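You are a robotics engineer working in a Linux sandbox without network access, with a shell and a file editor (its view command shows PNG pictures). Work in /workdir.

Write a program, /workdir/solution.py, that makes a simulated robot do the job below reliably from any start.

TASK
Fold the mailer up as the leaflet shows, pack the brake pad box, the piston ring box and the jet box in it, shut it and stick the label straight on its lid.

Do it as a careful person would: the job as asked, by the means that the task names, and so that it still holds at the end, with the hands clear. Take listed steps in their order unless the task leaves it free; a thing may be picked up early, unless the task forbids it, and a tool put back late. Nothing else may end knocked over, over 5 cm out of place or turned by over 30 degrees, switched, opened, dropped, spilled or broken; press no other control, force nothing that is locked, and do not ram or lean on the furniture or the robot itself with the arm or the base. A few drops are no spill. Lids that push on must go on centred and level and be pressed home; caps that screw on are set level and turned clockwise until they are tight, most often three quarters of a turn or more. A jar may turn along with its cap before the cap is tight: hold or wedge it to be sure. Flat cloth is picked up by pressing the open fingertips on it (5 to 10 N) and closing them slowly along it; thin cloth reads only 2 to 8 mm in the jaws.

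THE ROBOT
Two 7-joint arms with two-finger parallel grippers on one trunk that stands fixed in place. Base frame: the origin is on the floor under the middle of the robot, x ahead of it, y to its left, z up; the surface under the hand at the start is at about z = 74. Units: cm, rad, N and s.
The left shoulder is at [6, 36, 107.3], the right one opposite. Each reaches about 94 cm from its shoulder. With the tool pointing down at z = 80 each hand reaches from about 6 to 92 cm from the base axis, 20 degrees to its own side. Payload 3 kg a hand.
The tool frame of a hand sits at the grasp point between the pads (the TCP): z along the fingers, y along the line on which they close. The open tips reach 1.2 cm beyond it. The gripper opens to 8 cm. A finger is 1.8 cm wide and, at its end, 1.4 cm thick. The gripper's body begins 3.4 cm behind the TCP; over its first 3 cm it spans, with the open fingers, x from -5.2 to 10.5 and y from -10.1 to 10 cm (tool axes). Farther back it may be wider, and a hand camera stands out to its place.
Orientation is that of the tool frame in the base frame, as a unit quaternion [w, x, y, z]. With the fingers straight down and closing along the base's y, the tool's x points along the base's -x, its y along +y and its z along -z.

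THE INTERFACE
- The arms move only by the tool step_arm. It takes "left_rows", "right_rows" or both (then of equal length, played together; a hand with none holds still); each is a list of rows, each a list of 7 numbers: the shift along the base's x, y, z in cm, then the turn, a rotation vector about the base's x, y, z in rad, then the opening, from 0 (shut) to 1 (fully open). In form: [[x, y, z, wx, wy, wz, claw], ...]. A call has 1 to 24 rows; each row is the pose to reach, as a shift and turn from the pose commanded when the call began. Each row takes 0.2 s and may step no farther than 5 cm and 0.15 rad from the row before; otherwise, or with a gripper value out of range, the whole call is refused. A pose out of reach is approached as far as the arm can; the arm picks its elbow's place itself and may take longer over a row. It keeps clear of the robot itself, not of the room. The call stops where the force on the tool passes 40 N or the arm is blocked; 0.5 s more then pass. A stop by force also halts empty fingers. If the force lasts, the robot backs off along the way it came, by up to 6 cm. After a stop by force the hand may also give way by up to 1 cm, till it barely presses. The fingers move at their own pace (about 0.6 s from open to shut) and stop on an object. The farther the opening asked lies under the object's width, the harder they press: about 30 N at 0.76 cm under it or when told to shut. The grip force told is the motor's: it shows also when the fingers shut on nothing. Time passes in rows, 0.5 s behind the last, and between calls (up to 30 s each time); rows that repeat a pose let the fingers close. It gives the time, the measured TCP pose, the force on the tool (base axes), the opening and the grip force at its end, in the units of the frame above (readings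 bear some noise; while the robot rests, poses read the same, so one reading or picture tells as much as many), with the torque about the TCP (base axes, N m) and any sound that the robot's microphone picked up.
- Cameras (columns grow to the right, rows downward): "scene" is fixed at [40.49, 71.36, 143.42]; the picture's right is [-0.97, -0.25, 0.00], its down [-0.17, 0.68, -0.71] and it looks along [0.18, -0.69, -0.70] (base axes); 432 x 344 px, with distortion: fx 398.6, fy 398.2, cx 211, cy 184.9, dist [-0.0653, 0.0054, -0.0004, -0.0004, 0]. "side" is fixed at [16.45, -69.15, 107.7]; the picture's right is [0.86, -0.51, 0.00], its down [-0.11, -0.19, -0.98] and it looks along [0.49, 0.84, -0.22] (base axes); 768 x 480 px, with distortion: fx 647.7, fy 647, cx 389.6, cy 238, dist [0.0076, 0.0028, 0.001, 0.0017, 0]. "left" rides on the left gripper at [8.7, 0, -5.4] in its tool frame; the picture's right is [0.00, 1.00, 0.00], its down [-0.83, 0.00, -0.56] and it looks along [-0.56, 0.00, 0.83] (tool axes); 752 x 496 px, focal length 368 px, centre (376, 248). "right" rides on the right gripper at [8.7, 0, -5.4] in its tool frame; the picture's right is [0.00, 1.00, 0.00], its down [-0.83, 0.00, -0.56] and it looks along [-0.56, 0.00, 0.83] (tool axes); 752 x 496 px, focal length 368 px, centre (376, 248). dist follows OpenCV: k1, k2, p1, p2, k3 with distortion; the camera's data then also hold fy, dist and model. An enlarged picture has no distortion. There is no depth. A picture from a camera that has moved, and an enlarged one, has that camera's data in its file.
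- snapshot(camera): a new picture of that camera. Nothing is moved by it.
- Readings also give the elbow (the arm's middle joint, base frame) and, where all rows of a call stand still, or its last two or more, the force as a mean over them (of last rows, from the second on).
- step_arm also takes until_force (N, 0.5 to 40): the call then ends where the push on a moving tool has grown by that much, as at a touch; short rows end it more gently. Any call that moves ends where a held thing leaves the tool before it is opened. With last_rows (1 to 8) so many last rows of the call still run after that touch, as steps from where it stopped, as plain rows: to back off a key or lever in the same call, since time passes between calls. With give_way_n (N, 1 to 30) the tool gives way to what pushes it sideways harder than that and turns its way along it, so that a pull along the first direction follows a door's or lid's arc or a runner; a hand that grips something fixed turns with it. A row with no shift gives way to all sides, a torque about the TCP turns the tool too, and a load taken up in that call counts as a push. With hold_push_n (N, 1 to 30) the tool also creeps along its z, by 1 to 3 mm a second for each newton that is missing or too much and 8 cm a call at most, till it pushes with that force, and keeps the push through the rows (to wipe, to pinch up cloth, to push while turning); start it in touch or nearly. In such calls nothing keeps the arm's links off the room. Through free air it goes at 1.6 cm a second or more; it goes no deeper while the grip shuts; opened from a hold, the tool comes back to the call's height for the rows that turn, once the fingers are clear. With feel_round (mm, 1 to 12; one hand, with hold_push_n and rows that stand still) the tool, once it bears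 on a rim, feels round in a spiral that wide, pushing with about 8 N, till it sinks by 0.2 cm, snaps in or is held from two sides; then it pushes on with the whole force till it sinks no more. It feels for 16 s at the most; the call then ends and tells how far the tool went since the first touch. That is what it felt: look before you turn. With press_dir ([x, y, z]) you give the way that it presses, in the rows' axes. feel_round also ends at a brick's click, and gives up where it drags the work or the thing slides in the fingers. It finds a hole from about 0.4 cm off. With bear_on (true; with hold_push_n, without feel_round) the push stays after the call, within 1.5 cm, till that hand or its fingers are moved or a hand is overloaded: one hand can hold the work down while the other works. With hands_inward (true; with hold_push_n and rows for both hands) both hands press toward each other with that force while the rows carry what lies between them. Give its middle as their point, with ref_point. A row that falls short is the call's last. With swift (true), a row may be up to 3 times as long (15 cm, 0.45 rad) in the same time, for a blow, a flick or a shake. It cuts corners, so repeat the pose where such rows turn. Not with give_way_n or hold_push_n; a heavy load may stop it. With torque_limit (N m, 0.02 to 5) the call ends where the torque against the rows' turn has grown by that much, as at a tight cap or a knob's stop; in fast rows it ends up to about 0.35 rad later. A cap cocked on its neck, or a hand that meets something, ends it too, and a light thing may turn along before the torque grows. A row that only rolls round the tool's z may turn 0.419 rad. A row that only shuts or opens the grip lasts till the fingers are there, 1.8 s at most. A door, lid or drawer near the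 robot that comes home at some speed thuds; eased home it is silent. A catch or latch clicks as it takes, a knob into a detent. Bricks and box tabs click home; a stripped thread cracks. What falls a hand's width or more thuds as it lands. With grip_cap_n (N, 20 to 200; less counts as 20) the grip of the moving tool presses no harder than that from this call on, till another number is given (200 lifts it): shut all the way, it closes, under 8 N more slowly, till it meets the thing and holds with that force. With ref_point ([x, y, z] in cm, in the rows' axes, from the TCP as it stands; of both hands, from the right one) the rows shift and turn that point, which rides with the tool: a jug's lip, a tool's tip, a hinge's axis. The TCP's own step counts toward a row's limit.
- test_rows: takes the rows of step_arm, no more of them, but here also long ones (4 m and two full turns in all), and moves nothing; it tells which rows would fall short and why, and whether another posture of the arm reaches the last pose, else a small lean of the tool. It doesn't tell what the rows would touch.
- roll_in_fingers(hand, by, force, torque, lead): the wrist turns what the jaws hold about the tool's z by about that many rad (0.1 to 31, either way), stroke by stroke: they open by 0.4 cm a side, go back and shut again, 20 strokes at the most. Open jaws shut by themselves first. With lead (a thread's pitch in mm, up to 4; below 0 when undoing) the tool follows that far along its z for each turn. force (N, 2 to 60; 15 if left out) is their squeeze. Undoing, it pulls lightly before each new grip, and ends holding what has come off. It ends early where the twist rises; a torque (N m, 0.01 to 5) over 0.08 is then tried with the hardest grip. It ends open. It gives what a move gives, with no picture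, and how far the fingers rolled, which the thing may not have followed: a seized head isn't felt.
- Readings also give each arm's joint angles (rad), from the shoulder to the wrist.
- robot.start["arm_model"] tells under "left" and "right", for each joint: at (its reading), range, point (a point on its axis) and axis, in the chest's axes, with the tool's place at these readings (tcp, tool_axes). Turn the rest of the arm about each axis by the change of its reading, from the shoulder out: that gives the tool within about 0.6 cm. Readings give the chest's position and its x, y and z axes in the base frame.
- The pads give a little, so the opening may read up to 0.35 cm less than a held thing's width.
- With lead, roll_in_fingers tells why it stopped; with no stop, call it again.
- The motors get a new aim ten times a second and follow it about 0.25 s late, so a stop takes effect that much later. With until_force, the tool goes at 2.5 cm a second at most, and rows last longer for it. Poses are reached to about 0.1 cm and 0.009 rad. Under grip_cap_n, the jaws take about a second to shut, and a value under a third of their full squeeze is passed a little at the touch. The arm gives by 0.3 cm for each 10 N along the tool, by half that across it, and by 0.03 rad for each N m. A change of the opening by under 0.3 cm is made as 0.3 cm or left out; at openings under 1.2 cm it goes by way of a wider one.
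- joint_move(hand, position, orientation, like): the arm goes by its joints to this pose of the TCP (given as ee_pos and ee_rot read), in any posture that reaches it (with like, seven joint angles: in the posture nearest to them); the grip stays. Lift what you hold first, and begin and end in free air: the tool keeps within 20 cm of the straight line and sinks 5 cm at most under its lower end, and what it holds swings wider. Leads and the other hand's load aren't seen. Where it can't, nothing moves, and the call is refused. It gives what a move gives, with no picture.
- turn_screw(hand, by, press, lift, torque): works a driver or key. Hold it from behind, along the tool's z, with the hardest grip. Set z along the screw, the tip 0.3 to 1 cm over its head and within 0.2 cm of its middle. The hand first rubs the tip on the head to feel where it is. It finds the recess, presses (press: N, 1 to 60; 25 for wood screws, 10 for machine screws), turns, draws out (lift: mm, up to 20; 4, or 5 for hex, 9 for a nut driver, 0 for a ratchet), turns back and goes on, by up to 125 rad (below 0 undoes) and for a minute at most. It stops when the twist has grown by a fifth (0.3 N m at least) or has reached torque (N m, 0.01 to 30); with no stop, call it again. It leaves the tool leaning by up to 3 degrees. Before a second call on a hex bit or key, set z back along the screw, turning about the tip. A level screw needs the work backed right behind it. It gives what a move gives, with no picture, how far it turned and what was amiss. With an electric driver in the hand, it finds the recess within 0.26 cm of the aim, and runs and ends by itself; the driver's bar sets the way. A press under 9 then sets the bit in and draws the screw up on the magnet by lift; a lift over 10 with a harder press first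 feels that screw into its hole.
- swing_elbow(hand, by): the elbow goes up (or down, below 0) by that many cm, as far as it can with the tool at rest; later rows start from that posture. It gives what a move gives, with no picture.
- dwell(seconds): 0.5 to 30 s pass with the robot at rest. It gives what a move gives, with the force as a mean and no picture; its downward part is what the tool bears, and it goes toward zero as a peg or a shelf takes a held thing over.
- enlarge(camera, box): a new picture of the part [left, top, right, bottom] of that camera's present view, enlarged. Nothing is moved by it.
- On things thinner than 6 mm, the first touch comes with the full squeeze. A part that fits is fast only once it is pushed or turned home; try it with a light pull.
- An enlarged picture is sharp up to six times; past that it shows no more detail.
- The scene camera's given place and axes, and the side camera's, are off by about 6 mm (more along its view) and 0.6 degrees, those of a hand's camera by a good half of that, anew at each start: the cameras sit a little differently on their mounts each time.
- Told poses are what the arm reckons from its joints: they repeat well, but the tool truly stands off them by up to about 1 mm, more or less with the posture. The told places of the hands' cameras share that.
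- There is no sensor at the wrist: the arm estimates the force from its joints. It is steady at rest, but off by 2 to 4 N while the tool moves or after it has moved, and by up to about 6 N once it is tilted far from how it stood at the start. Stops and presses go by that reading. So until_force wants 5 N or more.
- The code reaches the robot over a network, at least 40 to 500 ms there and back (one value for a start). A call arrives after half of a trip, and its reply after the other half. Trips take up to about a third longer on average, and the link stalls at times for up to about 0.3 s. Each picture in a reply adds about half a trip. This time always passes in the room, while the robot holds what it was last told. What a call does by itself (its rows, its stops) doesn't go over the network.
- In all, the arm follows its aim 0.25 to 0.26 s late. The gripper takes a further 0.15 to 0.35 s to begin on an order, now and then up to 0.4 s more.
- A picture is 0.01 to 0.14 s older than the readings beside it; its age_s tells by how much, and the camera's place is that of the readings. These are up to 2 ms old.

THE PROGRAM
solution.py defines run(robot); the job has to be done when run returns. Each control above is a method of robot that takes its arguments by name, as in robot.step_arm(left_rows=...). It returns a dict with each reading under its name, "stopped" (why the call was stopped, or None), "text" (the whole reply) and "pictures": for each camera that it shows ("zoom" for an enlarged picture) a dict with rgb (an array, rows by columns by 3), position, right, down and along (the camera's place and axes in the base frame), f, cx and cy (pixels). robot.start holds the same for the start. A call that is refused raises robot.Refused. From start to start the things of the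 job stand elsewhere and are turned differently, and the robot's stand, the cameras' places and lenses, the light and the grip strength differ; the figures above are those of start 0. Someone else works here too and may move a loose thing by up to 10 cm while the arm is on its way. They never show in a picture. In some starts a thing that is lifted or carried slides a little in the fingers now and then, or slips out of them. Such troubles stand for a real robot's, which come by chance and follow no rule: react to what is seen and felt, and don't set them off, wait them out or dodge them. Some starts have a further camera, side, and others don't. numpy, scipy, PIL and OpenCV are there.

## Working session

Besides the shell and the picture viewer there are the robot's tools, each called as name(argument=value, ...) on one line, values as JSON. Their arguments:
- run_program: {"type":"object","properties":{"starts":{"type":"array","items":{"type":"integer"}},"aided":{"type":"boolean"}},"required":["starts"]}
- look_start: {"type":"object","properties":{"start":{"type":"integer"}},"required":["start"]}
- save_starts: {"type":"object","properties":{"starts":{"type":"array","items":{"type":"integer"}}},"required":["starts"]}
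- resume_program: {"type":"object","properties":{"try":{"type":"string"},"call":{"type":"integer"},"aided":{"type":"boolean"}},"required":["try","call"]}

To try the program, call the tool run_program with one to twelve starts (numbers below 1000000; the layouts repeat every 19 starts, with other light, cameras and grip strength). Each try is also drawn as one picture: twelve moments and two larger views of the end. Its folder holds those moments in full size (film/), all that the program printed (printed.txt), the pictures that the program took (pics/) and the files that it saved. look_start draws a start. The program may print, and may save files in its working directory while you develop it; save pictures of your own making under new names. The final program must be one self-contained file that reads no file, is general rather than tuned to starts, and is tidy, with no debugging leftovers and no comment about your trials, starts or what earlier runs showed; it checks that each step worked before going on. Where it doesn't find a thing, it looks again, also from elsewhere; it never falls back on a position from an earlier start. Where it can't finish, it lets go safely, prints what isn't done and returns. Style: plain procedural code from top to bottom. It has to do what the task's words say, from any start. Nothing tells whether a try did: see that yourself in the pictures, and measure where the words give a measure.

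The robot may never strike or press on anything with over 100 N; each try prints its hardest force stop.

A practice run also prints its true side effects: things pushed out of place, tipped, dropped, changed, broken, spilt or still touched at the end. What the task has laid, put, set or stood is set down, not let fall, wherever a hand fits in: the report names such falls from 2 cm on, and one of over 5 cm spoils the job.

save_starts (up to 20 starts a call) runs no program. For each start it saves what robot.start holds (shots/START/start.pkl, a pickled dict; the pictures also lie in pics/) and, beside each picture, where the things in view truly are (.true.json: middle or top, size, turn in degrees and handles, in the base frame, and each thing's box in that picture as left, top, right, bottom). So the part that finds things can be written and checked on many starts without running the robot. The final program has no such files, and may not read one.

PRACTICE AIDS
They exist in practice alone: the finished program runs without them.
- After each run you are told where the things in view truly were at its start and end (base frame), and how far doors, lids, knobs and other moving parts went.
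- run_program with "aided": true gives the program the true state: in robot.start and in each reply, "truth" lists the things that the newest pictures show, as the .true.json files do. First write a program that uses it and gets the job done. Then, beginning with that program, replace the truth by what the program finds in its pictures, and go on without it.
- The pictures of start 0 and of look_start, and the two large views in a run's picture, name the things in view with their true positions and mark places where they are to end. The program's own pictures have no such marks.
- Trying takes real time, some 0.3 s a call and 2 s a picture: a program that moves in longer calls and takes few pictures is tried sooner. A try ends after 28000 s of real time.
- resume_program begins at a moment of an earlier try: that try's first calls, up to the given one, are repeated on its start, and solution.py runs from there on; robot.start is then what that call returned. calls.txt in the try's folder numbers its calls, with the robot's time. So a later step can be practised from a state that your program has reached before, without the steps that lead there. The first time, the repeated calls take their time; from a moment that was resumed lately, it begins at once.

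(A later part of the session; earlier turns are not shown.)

```bash
cd /workdir && cat src/f_shut.py src/g_label.py src/x_exp.py src/z_dev.py
```

```text
# ---------------------------------------------------------------- shutting

LID_AT = 6.4


def move_mailer_in():
    """Slide the packed mailer to where both arms can work on its lid, well away from the feeder."""
    x, y, z = job["box"][:3, 3]
    place = upright(max(x, 46), max(y, job["label"][1, 3] + 30, -2), z, yaw_of(job["edge"]))
    if np.linalg.norm(place[:2, 3] - (x, y)) > 2.5:
        hold_front_wall(RIGHT)
        slide_mailer(RIGHT, place)
        let_go_of_front_wall(RIGHT)
        look_into_mailer(LEFT)
        go_park(LEFT)


def hold_flap(hand):
    """Pinch the tuck flap from above, near the wing that the other hand is going to fold."""
    grip = in_box(tool((LID_AT, -4 * hand, 21.7 + TIP), -Z, hand * Y))
    go({hand: [park(hand), (shift(0, 0, 7) @ grip, 6)]})
    go({hand: grip}, step=1.0)
    go({hand: [(None, 1.3)] * 3})
    pinch(hand, 1, "the tuck flap")


def let_go_of_flap(hand):
    go({hand: [(None, 1.5), (None, 5), (None, 5), shift(0, 0, 8) @ aim[hand]]}, step=1.5)


def beside_lid(hand, front, rear, y):
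    """A hand that comes in level from its side, with its pads at these places along the mailer."""
    return in_box(tool(((front + rear) / 2, y * hand, 13.6), (0, -hand * cos(8), -sin(8)), Z) @ shift(0, 0, -TIP)), rear - front


def wing_way(hand):
    """One finger leads the wing round its crease while the other stays behind the lid."""
    way = []
    for angle in range(0, 161, 5):
        radius = np.interp(angle, (60, 130), (4.2, 2.9))
        front = LID_AT - radius * sin(angle) + 0.15 * cos(angle) + FINGER * np.clip((100 - angle) / 25, 0, 1)
        rear = max(front + 1.3, LID_AT + np.interp(angle, (110, 150), (1.4, 0.2)))
        way.append(beside_lid(hand, front, rear, WING_Y + radius * cos(angle) + 0.15 * sin(angle)))
    return way


def fold_wing(hand):
    outside, behind = (beside_lid(hand, 9.0, 10.3, y) for y in (18, 12.9))
    go({hand: [park(hand), (shift(*(4 * hand * job["box"][:3, 1] + 6 * Z)) @ outside[0], 1.3), outside]})
    go({hand: behind}, step=2)
    way = wing_way(hand)
    go({hand: way[:19]}, step=0.5)
    go({hand: way[19:]}, step=0.25)
    go({hand: beside_lid(hand, LID_AT - 0.8, LID_AT + 0.5, 6.0)})
    pinch(hand, 2, "a wing")


def release_wing(hand):
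    go({hand: wing_way(hand)[:17:-1]}, step=0.4)
    go({hand: shift(*(5 * hand * job["box"][:3, 1])) @ aim[hand]}, step=1.5)
    go({hand: shift(*(6 * hand * job["box"][:3, 1] + 8 * Z)) @ aim[hand]})
    go_park(hand)
    note("wing set")


def fold_wings():
    """Fold both wings in; the right hand stays on its wing and keeps the lid upright."""
    hold_flap(RIGHT)
    fold_wing(LEFT)
    wait(8)
    release_wing(LEFT)
    let_go_of_flap(RIGHT)
    go_park(RIGHT)
    hold_flap(LEFT)
    fold_wing(RIGHT)
    let_go_of_flap(LEFT)


def lid_frame(lid):
    """The lid's frame when it has come this far from upright: x runs to the flap's crease, z out of its inner face."""
    return turn(Y, -lid, vec(HALF_DEPTH + 0.1, 0, 7.26)) @ shift(HALF_DEPTH + 0.15, 0, 7.26) @ turn(Y, -89)


def over_flap(hand, lid, flap, room=0.0, radius=4.2):
    """The hand across the flap's crease: one fingertip on the flap, the other this far off the lid."""
    across, along = vec(sin(33), 0, cos(33)), vec(-cos(33), 0, sin(33))
    touch = vec(12 + radius * cos(flap) + 0.15 * sin(flap), -2 * hand, radius * sin(flap) - 0.15 * cos(flap))
    pad = touch - across * FINGER * np.clip((65 - flap) / 20, 0, 1)
    width = max(1.3, (pad[2] + 0.15 + room) / cos(33))
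    return in_box(lid_frame(lid) @ tool(pad - across * width / 2, along, hand * Y) @ shift(0, 0, -TIP)), width


def fold_flap(hand):
    behind = shift(*(1.5 * job["box"][:3, 0])) @ over_flap(hand, 0, 0)[0]
    go({hand: [(shift(0, 0, 7) @ behind, 1.3), behind]})
    go({hand: [over_flap(hand, 0, flap, 1.5) for flap in range(0, 91, 5)]}, step=0.4)
    go({hand: [over_flap(hand, 0, flap, room) for flap, room in ((96, 1.5), (102, 1.2), (108, 0.8), (110, 0.4), (110, 0.2), (110, 0.2))]}, step=0.3)
    note("flap 110")


def lower_lid(hand):
    go({hand: [over_flap(hand, lid, 117, -0.2) for lid in range(2, 59, 2)]}, step=0.4)
    note("lid 58")
    go({hand: [over_flap(hand, lid, 117, -0.2) for lid in range(60, 67, 2)]}, step=0.4)
    note("lid 66")


def on_lid(hand, lid, tilt, width, radius=8.4):
    """The hand with its rear fingertip on the lid and the other out in front of it."""
    tip = apply(lid_frame(lid), (radius, -2 * hand, -CARD / 2))
    return in_box(tool(tip, (sin(tilt), 0, -cos(tilt)), hand * Y) @ shift(0, -hand * width / 2, -TIP)), width


def push_lid_down(hand):
    go({hand: [on_lid(hand, 67, 20, 5.0), on_lid(hand, 69, 10, 5.5), on_lid(hand, 72, 0, 6.2)]}, step=0.4, spin=0.05)
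    go({hand: [on_lid(hand, lid, 0, 6.2) for lid in range(74, 87, 2)]}, step=0.3)
    move({hand: shift(0, 0, -1.5) @ aim[hand]}, step=0.1, until_force=12)
    note("lid down", z=aim[hand][2, 3] - TIP - 74)
    wait(3)
    go({hand: shift(0, 0, 6) @ aim[hand]}, step=1)
    wait(1)
    note("lid free")
    go({hand: shift(0, 0, 8) @ aim[hand]})


# ---------------------------------------------------------------- the label

PINCH, LABEL_BEND = 1.5, 2.83


def label_grip(tip, width, pitch):
    """The right hand pointing along the label and down by pitch, with its lower pad's end at this point."""
    return tool(tip, (cos(pitch), 0, -sin(pitch)), -Y) @ shift(0, -width / 2, -TIP)


def take_label():
    """Get a finger under the label's free end, bend that end up, pinch it, and peel the label off."""
    def at(x, z, width):
        return job["label"] @ label_grip(vec(x - LABEL[0] / 2, 0, z), width, 70), width

    def bent(angle, width):
        return at(LABEL_BEND * (1 - cos(angle)) + PINCH * cos(70), LABEL_BEND * sin(angle) - PINCH * sin(70), width)

    go({RIGHT: [at(-1, 8, 8), at(-1, 1, 8)]}, step=2.5)
    go({RIGHT: [at(-1, -2.0, 8), at(0.45, -2.0, 8)]}, step=0.6)
    go({RIGHT: [bent(angle, 8) for angle in range(0, 61, 10)]}, step=0.25)
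    note("label bent", at=apply(inverse(job["box"]), job["label"][:3, 3]), r=9)
    go({RIGHT: [bent(60, width) for width in np.arange(7.5, -0.1, -0.5)] + [bent(60, 0)] * 2})
    note("label pinched", at=apply(inverse(job["box"]), job["label"][:3, 3]), r=9)
    go({RIGHT: at(3.2, 4.8, 0)}, step=0.3)
    go({RIGHT: at(4.0, 12.0, 0)}, step=1.0)
    note("label lifted", at=apply(inverse(job["box"]), job["label"][:3, 3]) + (0, 0, 5), r=12)


def label_place():
    return in_box(shift(0.1, -2, 7.15))


def on_label(x, width):
    """The left hand with both fingertips on the label, leaning away from the right hand."""
    return label_place() @ tool((x, 0, 0), (-sin(8), 0, -cos(8)), X + 0.2 * Y) @ shift(0, 0, -TIP), width


def lay_label():
    def at(x, z, width=0, pitch=30):
        return label_place() @ label_grip(vec(x + PINCH - LABEL[0] / 2, 0, z), width, pitch), width

    go({RIGHT: [at(1.2, 12, pitch=70), at(1.2, 9), at(1.2, 6)]}, step=2.5)
    note("label over", at=(0, -2, 10), r=12)
    go({RIGHT: [at(1.2, 4.0), at(0.6, 2.9), at(0.1, 1.6)]}, step=0.35)
    spot, width = on_label(3.0, 1.5)
    over = [(in_box(tool((10, 14, 22), -Z, X + Y)), width), shift(0, 0, 8) @ spot @ shift(3, 0, 0)]
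    go({LEFT: over + [shift(0, 0, 2) @ spot]})
    press_down(LEFT, spot, 10)
    note("label pinned", at=(0, -2, 8), r=10)
    go({RIGHT: [at(0.1, 1.6, width) for width in (0.5, 1, 1.5, 2, 2, 2)]})
    go({RIGHT: at(-1.5, 1.6, 2)}, step=0.15)
    go({RIGHT: at(-4, 1.6, 2)}, step=0.4)
    leave(LEFT, (0, 0, 2))
    go({LEFT: over[::-1] + [park(LEFT)]})
    go({RIGHT: [at(-4, 10, 2), at(-2, 14, 2, 70)]})
    travel(RIGHT, *park(RIGHT))


def press_label():
    """Press the label on all over, from its far end to its near end."""
    for x in (2.9, 0, -2.9):
        for width in (0, 2.8):
            spot = label_place() @ tool((x, 0, TIP + 0.03 * x), -Z, -X)
            go({LEFT: [(shift(0, 0, 2.5 if x < 2 or width else 8) @ spot, width)] * 3})
            press_down(LEFT, spot, 10)
            wait(1)
            note("pressed", pic=False)
            leave(LEFT, (0, 0, 2.5))


def check_label():
    go({LEFT: (shift(0, 0, 8) @ aim[LEFT], 8)})
    view = look_into_mailer(LEFT)
    window = [(middle - 14, middle + 14) for middle in job["box"][:2, 3]]
    frame, share = find_label(view, TABLE + 7.2, window)
    local = inverse(job["box"]) @ frame
    note("label on lid", at=(0, -2, 8), r=12, xy=local[:2, 3], yaw=yaw_of(local), share=share)
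    go({LEFT: park(LEFT)})


def tab(tag, hand=RIGHT, pic=False):
    n = NAME[hand]
    if not DEV.get("notes", True): return
    o = state["robot"].enlarge(camera="scene", box=[0, 0, 432, 344]) if not pic else None
    if pic:
        note(tag, at=(0, 8.5 * hand, 1), r=7); T = DEV["truth"]
    else:
        T = {t["name"]: t for t in o.get("truth", [])}; save_ck(str(DEV["n"]))
    a, b, c = (T.get("mailer %s %s" % (n, k), {"now": 0})["now"] for k in ("outer wall", "wall top", "inner wall"))
    y = -7.07 * cos(a) - 0.69 * cos(a + b) - 7.18 * cos(a + b + c); z = 0.15 + 7.07 * sin(a) + 0.69 * sin(a + b) + 7.18 * sin(a + b + c)
    print("[%d] %s o%.1f t%.1f i%.1f tab y%.2f z%.2f | F%s w%.2f z%.2f clicks %d" % (DEV["n"], tag, a, b, c, y, z, np.round(force(hand)).astype(int), opening(hand), measured(hand)[2, 3] - TIP - 74, state["sounds"].count("click")))


def x_wing(hand):
    outside, behind = (beside_lid(hand, 9.0, 10.3, y) for y in (18, 12.9))
    go({hand: [park(hand), (shift(*(4 * hand * job["box"][:3, 1] + 6 * Z)) @ outside[0], 1.3), outside]})
    go({hand: behind}, step=2)
    way = wing_way(hand)
    for k in range(0, 27, 3):
        go({hand: way[k:k + 3]}, step=0.5 if k < 18 else 0.25)
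        note("w%d" % (5 * (k + 2)), at=(5, 0, 12), r=18)


def x_ear(hand):
    go({RIGHT: in_box(tool((1, -24, 18), -Z, -Y))})
    change_pin(RIGHT)
    way = [(in_box(p), width) for p, width in back_ear_way(hand)]
    above = shift(*(4 * hand * job["box"][:3, 1] + 14 * Z)) @ way[0][0]
    go({hand: [(in_box(tool((1, 24 * hand, 18), -Z, hand * Y)), 7), above, shift(0, 0, 3) @ way[0][0]]})
    go({hand: way[:2]}, step=1.0)
    for k in range(2, 29, 3):
        go({hand: way[k:k + 3]}, step=0.6)
        note("e%d" % (5 * (k - 3)), at=(3, 6, 3), r=18)


# ---------------------------------------------------------------- dev only
import pickle, base64, zlib, traceback
np.set_printoptions(precision=1, suppress=True, linewidth=200)
_print = print
def print(*a):
    with open("log.txt", "a") as f: _print(*a, file=f)
    if str(a[0]).startswith(("FAILED", "Not", "DONE")) or DEV.get("loud"): _print(*a)
DEV = {"n": 0, "ims": [], "cams": {}}
ABBR = {"front wall": "F", "back wall": "B", "lid": "lid", "tuck flap": "flap"}
for _s in ("left", "right"):
    for _k, _v in (("front ear", "fe"), ("back ear", "be"), ("outer wall", "o"), ("wall top", "t"), ("inner wall", "i"), ("lid wing", "w")):
        ABBR[_s + " " + _k] = _s[0].upper() + _v


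class Counter:
    def __init__(self, robot): self.r = robot; self.Refused = robot.Refused; self.start = robot.start
    def __getattr__(self, name):
        def call(**kw):
            out = getattr(self.r, name)(**kw); DEV["n"] += 1
            if name in ("step_arm", "joint_move", "swing_elbow"):
                with open("joints.txt", "a") as f:
                    _print(DEV["n"], traceback.extract_stack()[-4].name, *np.round(np.concatenate([out[h + k] for h in ("left", "right") for k in ("_joint angles", "_ee_pos", "_ee_rot")]), 3).tolist(), file=f)
                lines = [l for l in out["text"].split("\n") if l and not l.startswith(("clock", "left_", "right_", "chest", "left joints", "right joints", "truth"))]
                t = " ".join(lines)
                if (out["stopped"] and "until_force" not in kw) or any(w in t for w in ("short", "sound", "heard", "click", "thud")):
                    print("  #%d" % DEV["n"], (out["stopped"] or "")[:70], t.replace(out["stopped"] or "@", "").replace("; the commanded pose is now the measured one", "")[:200])
            return out
        return call


def note(tag, pic=True, at=(0, 0, 7), r=22, **kw):
    if not DEV.get("notes", True): return
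    robot = state["robot"]; name = DEV.get("cam", "side")
    c = DEV["cams"].get(name) or DEV["cams"]["scene"]; name = name if name in DEV["cams"] else "scene"
    p = apply(job["box"], at) - c["position"]; z = p @ c["along"]
    u = vec(c["cx"] + c["f"] * (p @ c["right"]) / z, c["cy"] + c["f"] * (p @ c["down"]) / z); s = r * c["f"] / z
    H, W = c["size"]; b = [max(0, u[0] - s), max(0, u[1] - s * .68), min(W, u[0] + s), min(H, u[1] + s * .68)]
    o = robot.enlarge(camera=name, box=[int(x) for x in b]); tr = o.get("truth", []); DEV["truth"] = {t["name"]: t for t in tr}
    txt = " ".join("%s=%.0f" % (ABBR.get(t["name"][7:], t["name"]), t["now"]) for t in sorted(tr, key=lambda t: t["name"]) if abs(t.get("now", 0)) > 1.5)
    txt = " ".join(w for w in txt.split() if w not in ("Li=98", "Ri=98", "Lo=90", "Ro=90", "Lt=81", "Rt=81", "Lbe=90", "Rbe=90", "Lfe=90", "Rfe=90", "F=90"))
    m = DEV["truth"].get("mailer")
    if m: txt += " M=%s" % np.array([*apply(inverse(job["box"]), m["centre"]), wrap(m["yaw"] + 90 - yaw_of(job["box"]), 180), m["tilt"]])
    if m and DEV.get("boxes"):
        F = upright(*m["centre"][:2], 74, yaw_of(job["box"]) + wrap(m["yaw"] + 90 - yaw_of(job["box"]), 180))
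        txt += " " + " ".join("%s%s" % (k[0], np.round(apply(inverse(F), DEV["truth"][k]["centre"]), 2).tolist()) for k in CARTONS if k in DEV["truth"] and in_mailer(DEV["truth"][k]["centre"]))
    print("[%d] %s: %s | L%s %.2f R%s %.2f" % (DEV["n"], tag, txt, np.round(force(LEFT)).astype(int), opening(LEFT), np.round(force(RIGHT)).astype(int), opening(RIGHT)),
          *["%s=%s" % (k, np.round(v, 2)) for k, v in kw.items()])
    save_ck(str(DEV["n"]))
    if pic:
        im = cv2.resize(np.ascontiguousarray(o["pictures"]["zoom"]["rgb"][:, :, ::-1]), (440, 300), interpolation=cv2.INTER_AREA)
        cv2.putText(im, "%d %s" % (DEV["n"], tag), (4, 16), 0, 0.55, (0, 255, 255), 1, cv2.LINE_AA)
        DEV["ims"].append(im); k = (len(DEV["ims"]) - 1) // 9; I = DEV["ims"][k * 9:]; I = I + [I[0] * 0] * (-len(I) % 3)
        cv2.imwrite("m%d.jpg" % k, np.vstack([np.hstack(I[i:i + 3]) for i in range(0, len(I), 3)]))


def run(robot):
    if RESUME:
        ck = pickle.loads(zlib.decompress(base64.b64decode(RESUME)))
        DEV.update(n=ck["n"], cams=ck["cams"]); begin(Counter(robot))
        job.update(ck["job"]); mount.update(ck["mount"]); aim.update(ck["aim"]); jaws.update(ck["jaws"]); pins.update(ck.get("pins", {}))
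    else:
        for k in ("side", "scene"):
            p = robot.start["pictures"].get(k)
            if p: DEV["cams"][k] = {**{q: np.array(p[q], float) for q in ("position", "right", "down", "along", "f", "cx", "cy")}, "size": p["rgb"].shape[:2]}
        begin(Counter(robot))
    DEV.update(OPTS)
    for name in STAGES:
        try: eval(name if "(" in name else name + "()")
        except (Failed, robot.Refused) as e:
            print("FAILED in", name, e, [f.lineno for f in traceback.extract_tb(e.__traceback__)][2:]); DEV["notes"] = True; note("failed"); return
        save_ck("".join(ch for ch in name.replace(" ", "2") if ch.isalnum() or ch in "_-"))


    print("DONE", DEV["n"])


def save_ck(name):
    pickle.dump(dict(n=DEV["n"], cams=DEV["cams"], job={k: v for k, v in job.items() if k != "survey"}, mount=mount, aim=aim, jaws=jaws, pins=pins), open("ck_%s.pkl" % name, "wb"))


def arms(tag=""):
    r = state["reply"]
    print(tag, *["%s j%s e%s f%s" % (n[0], np.round(r[n + "_joint angles"], 2).tolist(), np.round(r[n + "_elbow"]).astype(int), np.round(r[n + "_contact_force"]).astype(int)) for n in ("left", "right")])
```

```bash
cd /workdir && cat src/a_geom.py src/b_vision.py src/b_vision2.py
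```

```text
"""Fold a mailer from its flat blank, pack three boxes, shut it and label it."""
import re

import cv2
import numpy as np
from scipy.optimize import least_squares
from scipy.signal import fftconvolve
from scipy.spatial.transform import Rotation

LEFT, RIGHT = 1, -1
NAME = {LEFT: "left", RIGHT: "right"}
X, Y, Z = np.eye(3)
CARD = 0.3
TIP = 1.2
FINGER = 1.4
SHOULDER = np.array((6.0, 36.0))


# ---------------------------------------------------------------- geometry

def vec(*values):
    return np.array(values, float)


def unit(v):
    return np.asarray(v, float) / np.linalg.norm(v)


def sin(degrees):
    return np.sin(np.radians(degrees))


def cos(degrees):
    return np.cos(np.radians(degrees))


def wrap(degrees, period=360):
    return (degrees + period / 2) % period - period / 2


def pose(place=(0, 0, 0), rotation=np.eye(3)):
    frame = np.eye(4)
    frame[:3, :3], frame[:3, 3] = rotation, place
    return frame


def shift(x, y, z):
    return pose((x, y, z))


def turn(axis, degrees, point=(0, 0, 0)):
    """A turn about the axis through a point."""
    rotation = cv2.Rodrigues(unit(axis) * np.radians(degrees))[0]
    return pose(point - rotation @ point, rotation)


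def upright(x, y, z, yaw):
    return shift(x, y, z) @ turn(Z, yaw)


def yaw_of(frame):
    return np.degrees(np.arctan2(frame[1, 0], frame[0, 0]))


def inverse(frame):
    return pose(-frame[:3, :3].T @ frame[:3, 3], frame[:3, :3].T)


def apply(frame, points):
    return np.asarray(points, float) @ frame[:3, :3].T + frame[:3, 3]


def tool(place, fingers, camera):
    """A hand pose from the way its fingers point and the side its camera is on."""
    z = unit(fingers)
    x = unit(camera - z * (z @ camera))
    return pose(place, np.stack([x, np.cross(z, x), z], 1))


def difference(a, b):
    """The shift and the rotation vector that lead from pose a to pose b."""
    return b[:3, 3] - a[:3, 3], Rotation.from_matrix(b[:3, :3] @ a[:3, :3].T).as_rotvec()


def attitude(frame):
    """A hand's swing from straight down and its roll from having the camera toward the robot."""
    axis = np.cross(-Z, frame[:3, 2])
    swing = axis / (np.linalg.norm(axis) + 1e-9) * np.arccos(np.clip(-frame[2, 2], -1, 1))
    camera = cv2.Rodrigues(swing)[0].T @ frame[:3, 0]
    return vec(*swing[:2], np.arctan2(camera[1], -camera[0]))


def between(a, b, share):
    """A pose on the way from one hand pose to another; the wrist never rolls through its dead zone."""
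    x, y, roll = attitude(a) + share * (attitude(b) - attitude(a))
    rotation = cv2.Rodrigues(vec(x, y, 0))[0] @ tool(Z, -Z, vec(-np.cos(roll), np.sin(roll), 0))[:3, :3]
    return pose(a[:3, 3] + share * (b[:3, 3] - a[:3, 3]), rotation)


# ---------------------------------------------------------------- the mailer
# Its frame lies on the table under the middle of the base: x runs toward the
# lid, y to the left. Each panel has a parent, a point on its crease, the way it
# leads off from that crease, and its cut edges on the flat blank.

HALF_DEPTH, HALF_WIDTH = 6.13, 9.85
WALL, WALL_TOP, INNER_WALL = 7.07, 0.69, 6.84
EAR_Y, WING_Y = 9.5, 8.67
LID_X, FLAP_X = 13.24, 25.23


def make_panels():
    panels = {"base": (None, None, None, [])}

    def add(name, parent, crease, way, *edges):
        panels[name] = (parent, vec(*crease, CARD / 2), vec(*way, 0), [np.array(e, float) for e in edges])

    add("front", "base", (-HALF_DEPTH, 0), (-1, 0), [(-13.2, 9.5), (-13.2, 1.1)], [(-13.2, -1.1), (-13.2, -9.5)])
    add("back", "base", (HALF_DEPTH, 0), (1, 0))
    add("lid", "back", (LID_X, 0), (1, 0))
    corner = [(FLAP_X, 8.2), (29.7, 8.2), (30.7, 7.93), (31.43, 7.2), (31.7, 6.2)]
    add("flap", "lid", (FLAP_X, 0), (1, 0), [(x, -y) for x, y in corner] + corner[::-1])
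    ear = [(13.05, 9.5), (12.87, 12.6), (11.5, 15.2), (6.8, 15.2)]
    wing = [(24.6, WING_Y), (22.42, 14.83), (18.5, 14.83), (16.4, 13.3), (14.8, 11.8), (13.98, 10.5), (13.58, 9.2)]
    for side in (LEFT, RIGHT):
        def line(points, end=1):
            return [(end * x, side * y) for x, y in points][::side * end]

        add(("front ear", side), "front", (0, side * EAR_Y), (0, side), line(ear, -1))
        add(("back ear", side), "back", (0, side * EAR_Y), (0, side), line(ear))
        add(("wing", side), "lid", (0, side * WING_Y), (0, side), line(wing))
        outer = [(6.28, 15.2), (6.28, 16.92)]
        add(("outer", side), "base", (0, side * HALF_WIDTH), (0, side), line(outer), line(outer, -1))
        add(("top", side), ("outer", side), (0, side * 16.92), (0, side))
        add(("inner", side), ("top", side), (0, side * 17.61), (0, side),
            line([(5.9, 17.61), (5.6, 24.45), (4.6, 24.45)]), line([(1.9, 24.45), (-1.9, 24.45)]),
            line([(5.9, 17.61), (5.6, 24.45), (4.6, 24.45)], -1))
    return panels


PANELS = make_panels()


def panel_pose(name, folds):
    """Where a panel lies when the creases stand at the given angles."""
    parent, crease, way, _ = PANELS[name]
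    if parent is None:
        return np.eye(4)
    above = panel_pose(parent, folds)
    return above @ turn(np.cross(way, Z), folds[name], crease) if folds.get(name) else above


def edge_points(lines, height, spacing=0.5):
    """Points along lines that run anticlockwise round a shape, and their directions."""
    points, ways = [], []
    for line in lines:
        for a, b in zip(line[:-1], line[1:]):
            length = np.linalg.norm(b - a)
            count = max(1, int(length / spacing))
            points += [(*(a + (b - a) * (i + 0.5) / count), height) for i in range(count)]
            ways += [(*((b - a) / length), 0)] * count
    return np.array(points), np.array(ways)


BLANK_OUTLINE = edge_points([line for panel in PANELS.values() for line in panel[3]], CARD)


def side_outline(*sides):
    return edge_points([line for part in ("outer", "inner") for side in sides for line in PANELS[part, side][3]], CARD)


# ---------------------------------------------------------------- pictures

FINGER_ROW = 0.68
MOUNT_ERROR = vec(0.3, 0.3, 0.3, 0.006, 0.006, 0.006)
mount = {LEFT: np.zeros(6), RIGHT: np.zeros(6)}


def make_view(hand, picture):
    axes = np.stack([picture["right"], picture["down"], picture["along"]], 1).astype(float)
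    rgb = np.asarray(picture["rgb"], np.float32)
    return {"hand": hand, "told": pose(picture["position"], axes), "f": picture["f"],
            "centre": vec(picture["cx"], picture["cy"]) - 0.5, "rgb": rgb,
            "light": cv2.GaussianBlur(rgb @ np.float32([0.5, 0.4, 0.1]), (0, 0), 0.8) + 12}


def camera_pose(view, correction=None):
    correction = mount[view["hand"]] if correction is None else correction
    return view["told"] @ pose(correction[:3], cv2.Rodrigues(correction[3:])[0])


def project(view, points, correction=None):
    local = apply(inverse(camera_pose(view, correction)), points)
    return view["centre"] + view["f"] * local[..., :2] / np.maximum(local[..., 2:], 1e-3)


def in_sight(view, pixels, margin=3):
    """Which pixels lie in the picture and above the hand's own fingers."""
    rows, columns = view["light"].shape
    return ((pixels[..., 0] > margin) & (pixels[..., 0] < columns - 1 - margin)
            & (pixels[..., 1] > margin) & (pixels[..., 1] < rows * FINGER_ROW))


def sample(image, pixels):
    pixels = np.asarray(pixels, np.float32)
    return cv2.remap(image, pixels[..., 0], pixels[..., 1], cv2.INTER_LINEAR, borderMode=cv2.BORDER_REPLICATE)


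def plan_view(view, layer, frame, xs, ys):
    """The picture laid out on a plane, rows along its x, and the part that was in sight."""
    grid = np.stack([*np.meshgrid(xs, ys, indexing="ij"), np.zeros((len(xs), len(ys)))], -1)
    pixels = project(view, apply(frame, grid))
    return sample(view[layer], pixels), in_sight(view, pixels)


def find_steps(view, pixels, normals, reach, either_way):
    """For each point, the way along its normal to the clearest step down in light, and that step."""
    offsets = np.arange(-reach - 1, reach + 1.01, 0.5)
    profile = sample(view["light"], pixels[:, None] + offsets[:, None] * normals[:, None])
    drop = (profile[:, :-4] - profile[:, 4:]) / profile.mean(1, keepdims=True)
    drop = np.where(either_way[:, None], np.abs(drop), drop)
    offsets = offsets[2:-2]
    best = (drop * (1 - 0.5 * (offsets / reach) ** 2)).argmax(1).clip(1, len(offsets) - 2)
    low, peak, high = (drop[np.arange(len(best)), best + k] for k in (-1, 0, 1))
    fine = (0.5 * (low - high) / np.minimum(low - 2 * peak + high, -1e-6)).clip(-1, 1)
    return offsets[best] + 0.5 * fine, peak


def fit_edges(views, model, guess, spread, reaches=(12, 8, 5, 3, 2), step=0.12):
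    """Fit numbers to the edges in pictures.

    model(numbers, view) gives pixels on the edges, pixels a little farther along them, and which
    of them may be darker inside than outside. Returns the numbers and the share of edges found.
    """
    guess, spread = np.array(guess, float), np.array(spread, float)
    numbers, share = guess.copy(), 0.0
    for reach in reaches:
        slopes, misses, weights = [], [], []
        for view in views:
            pixels, ahead, either_way = model(numbers, view)
            keep = in_sight(view, pixels, reach)
            if not keep.any():
                continue
            along = (ahead - pixels)[keep]
            normals = along[:, ::-1] * (-1, 1) / (np.linalg.norm(along, axis=1, keepdims=True) + 1e-9)
            miss, drop = find_steps(view, pixels[keep], normals, reach, either_way[keep])
            nudged = [model(numbers + 0.01 * nudge, view)[0] - pixels for nudge in np.diag(spread)]
            slopes.append(np.stack([100 * (n[keep] * normals).sum(1) for n in nudged], 1))
            misses.append(miss)
            weights.append(np.clip(drop / step, 0, 1) ** 2)
        if not slopes:
            return numbers, 0.0
        slope, miss, weight = np.vstack(slopes), np.concatenate(misses), np.concatenate(weights)
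        change, rest = np.zeros(len(guess)), miss
        for scale in (reach, reach / 2, reach / 3, reach / 4):
            trust = 0.5 * weight / (1 + (rest / scale) ** 2) ** 2
            change = np.linalg.solve(slope.T @ (slope * trust[:, None]) + np.eye(len(guess)),
                                     slope.T @ (trust * miss) - (numbers - guess) / spread)
            rest = miss - slope @ change
        numbers = numbers + change * spread
        share = float(np.mean((np.abs(rest) < 1.2) & (weight > 0.5)))
    return numbers, share


def outline_pixels(view, frame, outline, correction=None):
    """An outline of card as the camera sees it: where a cut edge faces the camera, the middle of it."""
    points, ways = outline
    eye = apply(inverse(frame), view["told"][:3, 3])
    facing = (np.cross(ways, Z) * (eye - points)).sum(1) > 0
    points = points - np.outer(facing, Z) * np.minimum(points[:, 2:], CARD) / 2
    return (project(view, apply(frame, points), correction), project(view, apply(frame, points + 0.1 * ways), correction),
            np.zeros(len(points), bool))


def search_outline(views, outline, level, window, cell, yaws):
    """Slide and turn the outline of a light shape over the pictures; the best place and its score."""
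    points, ways = outline
    xs, ys = (np.arange(low, high, cell) for low, high in window)
    slope, count = np.zeros((2, len(xs), len(ys))), np.full((len(xs), len(ys)), 1e-6)
    for view in views:
        light, seen = plan_view(view, "light", shift(0, 0, level + points[0, 2]), xs, ys)
        gradient = np.array(np.gradient(cv2.GaussianBlur(np.log(light), (0, 0), 1.5)))
        slope += seen * gradient / (np.hypot(*gradient) + 0.04)
        count += seen
    slope /= count
    best, radius = (-1.0, None), int(np.linalg.norm(points, axis=1).max() / cell) + 1
    for yaw in yaws:
        cells = np.round(apply(turn(Z, yaw), points)[:, :2] / cell).astype(int)
        inward = apply(turn(Z, yaw + 90), ways)
        score = 0
        for axis in (0, 1):
            kernel = np.zeros((2 * radius + 1, 2 * radius + 1))
            np.add.at(kernel, (radius - cells[:, 0], radius - cells[:, 1]), inward[:, axis] / len(points))
            score = score + fftconvolve(slope[axis], kernel, "same")
        i, j = np.unravel_index(score.argmax(), score.shape)
        if score[i, j] > best[0]:
            best = (score[i, j], upright(xs[i], ys[j], level, yaw))
    return best[1], best[0]


def fit_flat(views, frame, outline, reaches=(16, 12, 8, 5, 3, 2), glare=0.001):
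    """Fit the place of a thing to the outline of parts that lie flat; with glare it may look that much larger."""
    def model(n, view):
        return outline_pixels(view, frame @ upright(n[0], n[1], 0, n[2]), (outline[0] * (1 + n[3]), outline[1]))

    n, share = fit_edges(views, model, (0, 0, 0, 0), (3, 3, 6, glare), reaches)
    return frame @ upright(n[0], n[1], 0, n[2]), share


def calibrate(views, frame):
    """Fit the blank together with the way the two hand cameras really sit."""
    def model(n, view):
        correction = n[4:10] if view["hand"] == LEFT else n[10:]
        return outline_pixels(view, frame @ upright(*n[:4]), BLANK_OUTLINE, correction)

    n, share = fit_edges(views, model, np.zeros(16), [2, 2, 0.1, 4, *MOUNT_ERROR, *MOUNT_ERROR], (14, 10, 6, 4, 3, 2))
    mount[LEFT], mount[RIGHT] = n[4:10], n[10:]
    return frame @ upright(*n[:4]), share


def find_table_edge(views, frame):
    """The table's front edge as a frame on it, x pointing over the table: wood is browner than the floor."""
    xs, ys = np.arange(10, frame[0, 3] + 2, 0.1), frame[1, 3] + np.arange(-34, 34, 0.5)
    rise, count = np.zeros((len(xs) - 8, len(ys))), np.full((len(xs) - 8, len(ys)), 1e-6)
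    grid = np.stack([*np.meshgrid(xs, ys, indexing="ij"), np.zeros((len(xs), len(ys)))], -1)
    local = apply(inverse(frame), grid)
    bare = (np.abs(local[..., 1]) > 16) & (local[..., 0] < -7) | (np.abs(local[..., 1]) > 25.5) | (local[..., 0] < -14)
    for view in views:
        rgb, seen = plan_view(view, "rgb", shift(0, 0, frame[2, 3]), xs, ys)
        brown = cv2.GaussianBlur(np.log((rgb[..., 0] + 8) / (rgb[..., 2] + 8)), (0, 0), 1.5)
        valid = (seen & bare)[8:] & (seen & bare)[:-8]
        rise += valid * np.clip(brown[8:] - brown[:-8], -0.4, 0.4)
        count += valid
    rise /= count
    best = (-1.0, None)
    for yaw in np.arange(-20, 20.1, 0.5):
        rows = np.arange(len(rise))[:, None] - np.round((ys - frame[1, 3]) * np.tan(np.radians(yaw)) / 0.1).astype(int)
        score = (rise[rows.clip(0, len(rise) - 1), np.arange(len(ys))]).mean(1)
        if score.max() > best[0]:
            best = (score.max(), upright(xs[score.argmax() + 4], frame[1, 3], frame[2, 3], yaw))
    return best[1], best[0]


CARTONS = {"brake pad box": (7.8, 5.0, 1.8), "piston ring box": (5.2, 5.2, 1.6), "jet box": (4.2, 6.6, 1.7)}
LABEL = (8.5, 6.0, 0.0)
FEEDER_TOP = 7.5


def corners(size):
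    return np.array([(x * size[0] / 2, y * size[1] / 2, z * size[2])
                     for z in (0, 1) for x, y in ((-1, -1), (1, -1), (1, 1), (-1, 1))])


def on_level(view, pixels, height):
    """The points at this height that these pixels show."""
    camera = camera_pose(view)
    pixels = np.asarray(pixels, float)
    rays = np.concatenate([(pixels - view["centre"]) / view["f"], np.ones_like(pixels[..., :1])], -1) @ camera[:3, :3].T
    return camera[:3, 3] + rays * (height - camera[2, 3]) / np.minimum(rays[..., 2:], -1e-3)


def colours(view, wood):
    """How much redder than green, greener than blue and brighter than the table's wood each pixel is."""
    red, green, blue = np.moveaxis(np.log((cv2.GaussianBlur(view["rgb"], (0, 0), 0.9) + 4) / (wood + 4)), -1, 0)
    return red - green, green - blue, green


def wood_colour(view):
    red, green, blue = np.moveaxis(cv2.GaussianBlur(view["rgb"], (0, 0), 2) + 1, -1, 0)
    brown = (red > 1.05 * green) & (red < 1.6 * green) & (green > 1.25 * blue)
    brown[int(FINGER_ROW * len(brown)):] = False
    if brown.sum() < 500:
        return np.median(view["rgb"], (0, 1))
    darker = brown & (green < 1.35 * np.percentile(green[brown], 15))
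    return np.median(view["rgb"][darker], 0)


def disc(pixels):
    return cv2.getStructuringElement(cv2.MORPH_ELLIPSE, (2 * int(pixels / 2) + 1,) * 2)


def colour_mask(view, name, scale):
    redder, greener, brighter = colours(view, wood_colour(view))
    if name == "brake pad box":
        return (redder > 0.32) & (greener < -0.1)
    if name == "jet box":
        deep = cv2.medianBlur(np.uint8((greener > 0.4) & (brighter > 0) & (redder < 0.2)), 3)
        return (deep > 0) | (greener > 0.17) & (brighter > 0.8) & (redder < 0.1) & (cv2.dilate(deep, disc(3 * scale)) > 0)
    deep = cv2.morphologyEx(np.uint8(redder + greener < -1.15), cv2.MORPH_OPEN, disc(3))
    return (redder + greener < -0.8) & (cv2.dilate(deep, disc(5 * scale)) > 0)


def fit_block(view, blob, size, level):
    """Fit a block that stands at this level to the outline of a blob; its frame and the misfit in cm."""
    ways = np.array([(cos(a), sin(a)) for a in range(0, 360, 10)])
    reach = (blob @ ways.T).max(0)
    middle = on_level(view, (blob.max(0) + blob.min(0)) / 2, level + size[2] / 2)
    scale = view["f"] / np.linalg.norm(middle - view["told"][:3, 3])

    def misses(n):
        pixels = project(view, apply(upright(n[0], n[1], level, n[2]), corners(size)))
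        return np.append((pixels @ ways.T).max(0) + n[3] - reach, n[3])

    best = min((least_squares(misses, (*middle[:2], yaw, 0), loss="soft_l1", x_scale=(1, 1, 10, 1), max_nfev=25)
                for yaw in (-60, 0, 60)), key=lambda fit: fit.cost)
    return upright(*best.x[:2], level, wrap(best.x[2], 180)), np.sqrt(np.mean(best.fun ** 2)) / scale


def find_block(view, name, size, level, wanted=lambda place: True):
    """The frame of the thing of this name in a picture and its misfit, or None."""
    scale = view["f"] / (view["told"][2, 3] - level)
    mask = cv2.medianBlur(np.uint8(colour_mask(view, name, scale)), 3)
    mask = cv2.morphologyEx(mask, cv2.MORPH_CLOSE, disc(0.7 * scale))
    found = []
    for line in cv2.findContours(mask, cv2.RETR_EXTERNAL, cv2.CHAIN_APPROX_NONE)[0]:
        blob = cv2.convexHull(line)[:, 0].astype(float)
        flat = on_level(view, blob, level + size[2])
        if len(blob) > 3 and 0.6 < cv2.contourArea(np.float32(flat[:, :2])) / (size[0] * size[1]) < 2.5 and wanted(flat.mean(0)):
            found.append(fit_block(view, blob, size, level))
    return min(found, key=lambda fit: fit[1], default=None)


LABEL_OUTLINE = edge_points([corners(LABEL)[[0, 1, 2, 3, 0], :2]], 0.0, 0.25)


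def find_label(view, level, window, yaws=range(-60, 61, 4)):
    """The frame of the label at this level, x along it, and the share of its outline that was found."""
    frame, _ = search_outline([view], LABEL_OUTLINE, level, window, 0.2, yaws)
    frame, share = fit_flat([view], frame, LABEL_OUTLINE, (4, 3, 2), 0.02)
    return frame, share * in_sight(view, project(view, apply(frame, LABEL_OUTLINE[0]))).mean()


RIM = 7.45
RIM_OUTLINE = edge_points([corners((12.1, 0.9, 0))[[0, 1, 2, 3, 0], :2] + (0, 9.53 * side) for side in (LEFT, RIGHT)], RIM, 0.4)
FOOT_OUTLINE = edge_points([np.array([(-HALF_DEPTH - 0.15, 9.5), (-HALF_DEPTH - 0.15, -9.5)])], 0.1)


def fit_mailer(view, frame):
    """Fit the folded mailer to the tops of its side walls and the foot of its front wall."""
    points, ways = (np.vstack(parts) for parts in zip(RIM_OUTLINE, FOOT_OUTLINE))

    def model(n, view):
        place = frame @ upright(n[0], n[1], 0, n[2])
        return project(view, apply(place, points)), project(view, apply(place, points + 0.1 * ways)), points[:, 2] < 1

    n, share = fit_edges([view], model, (0, 0, 0), (1, 1, 4), (7, 5, 3, 2))
    return frame @ upright(n[0], n[1], 0, n[2]), share


def find_mailer(view, frame, reach):
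    """Search for the folded mailer within this reach of where it was."""
    window = [(middle - reach - 14, middle + reach + 14) for middle in frame[:2, 3]]
    found, _ = search_outline([view], RIM_OUTLINE, frame[2, 3], window, 0.15, yaw_of(frame) + np.arange(-8, 9, 2) * reach / 3)
    return fit_mailer(view, found)
```

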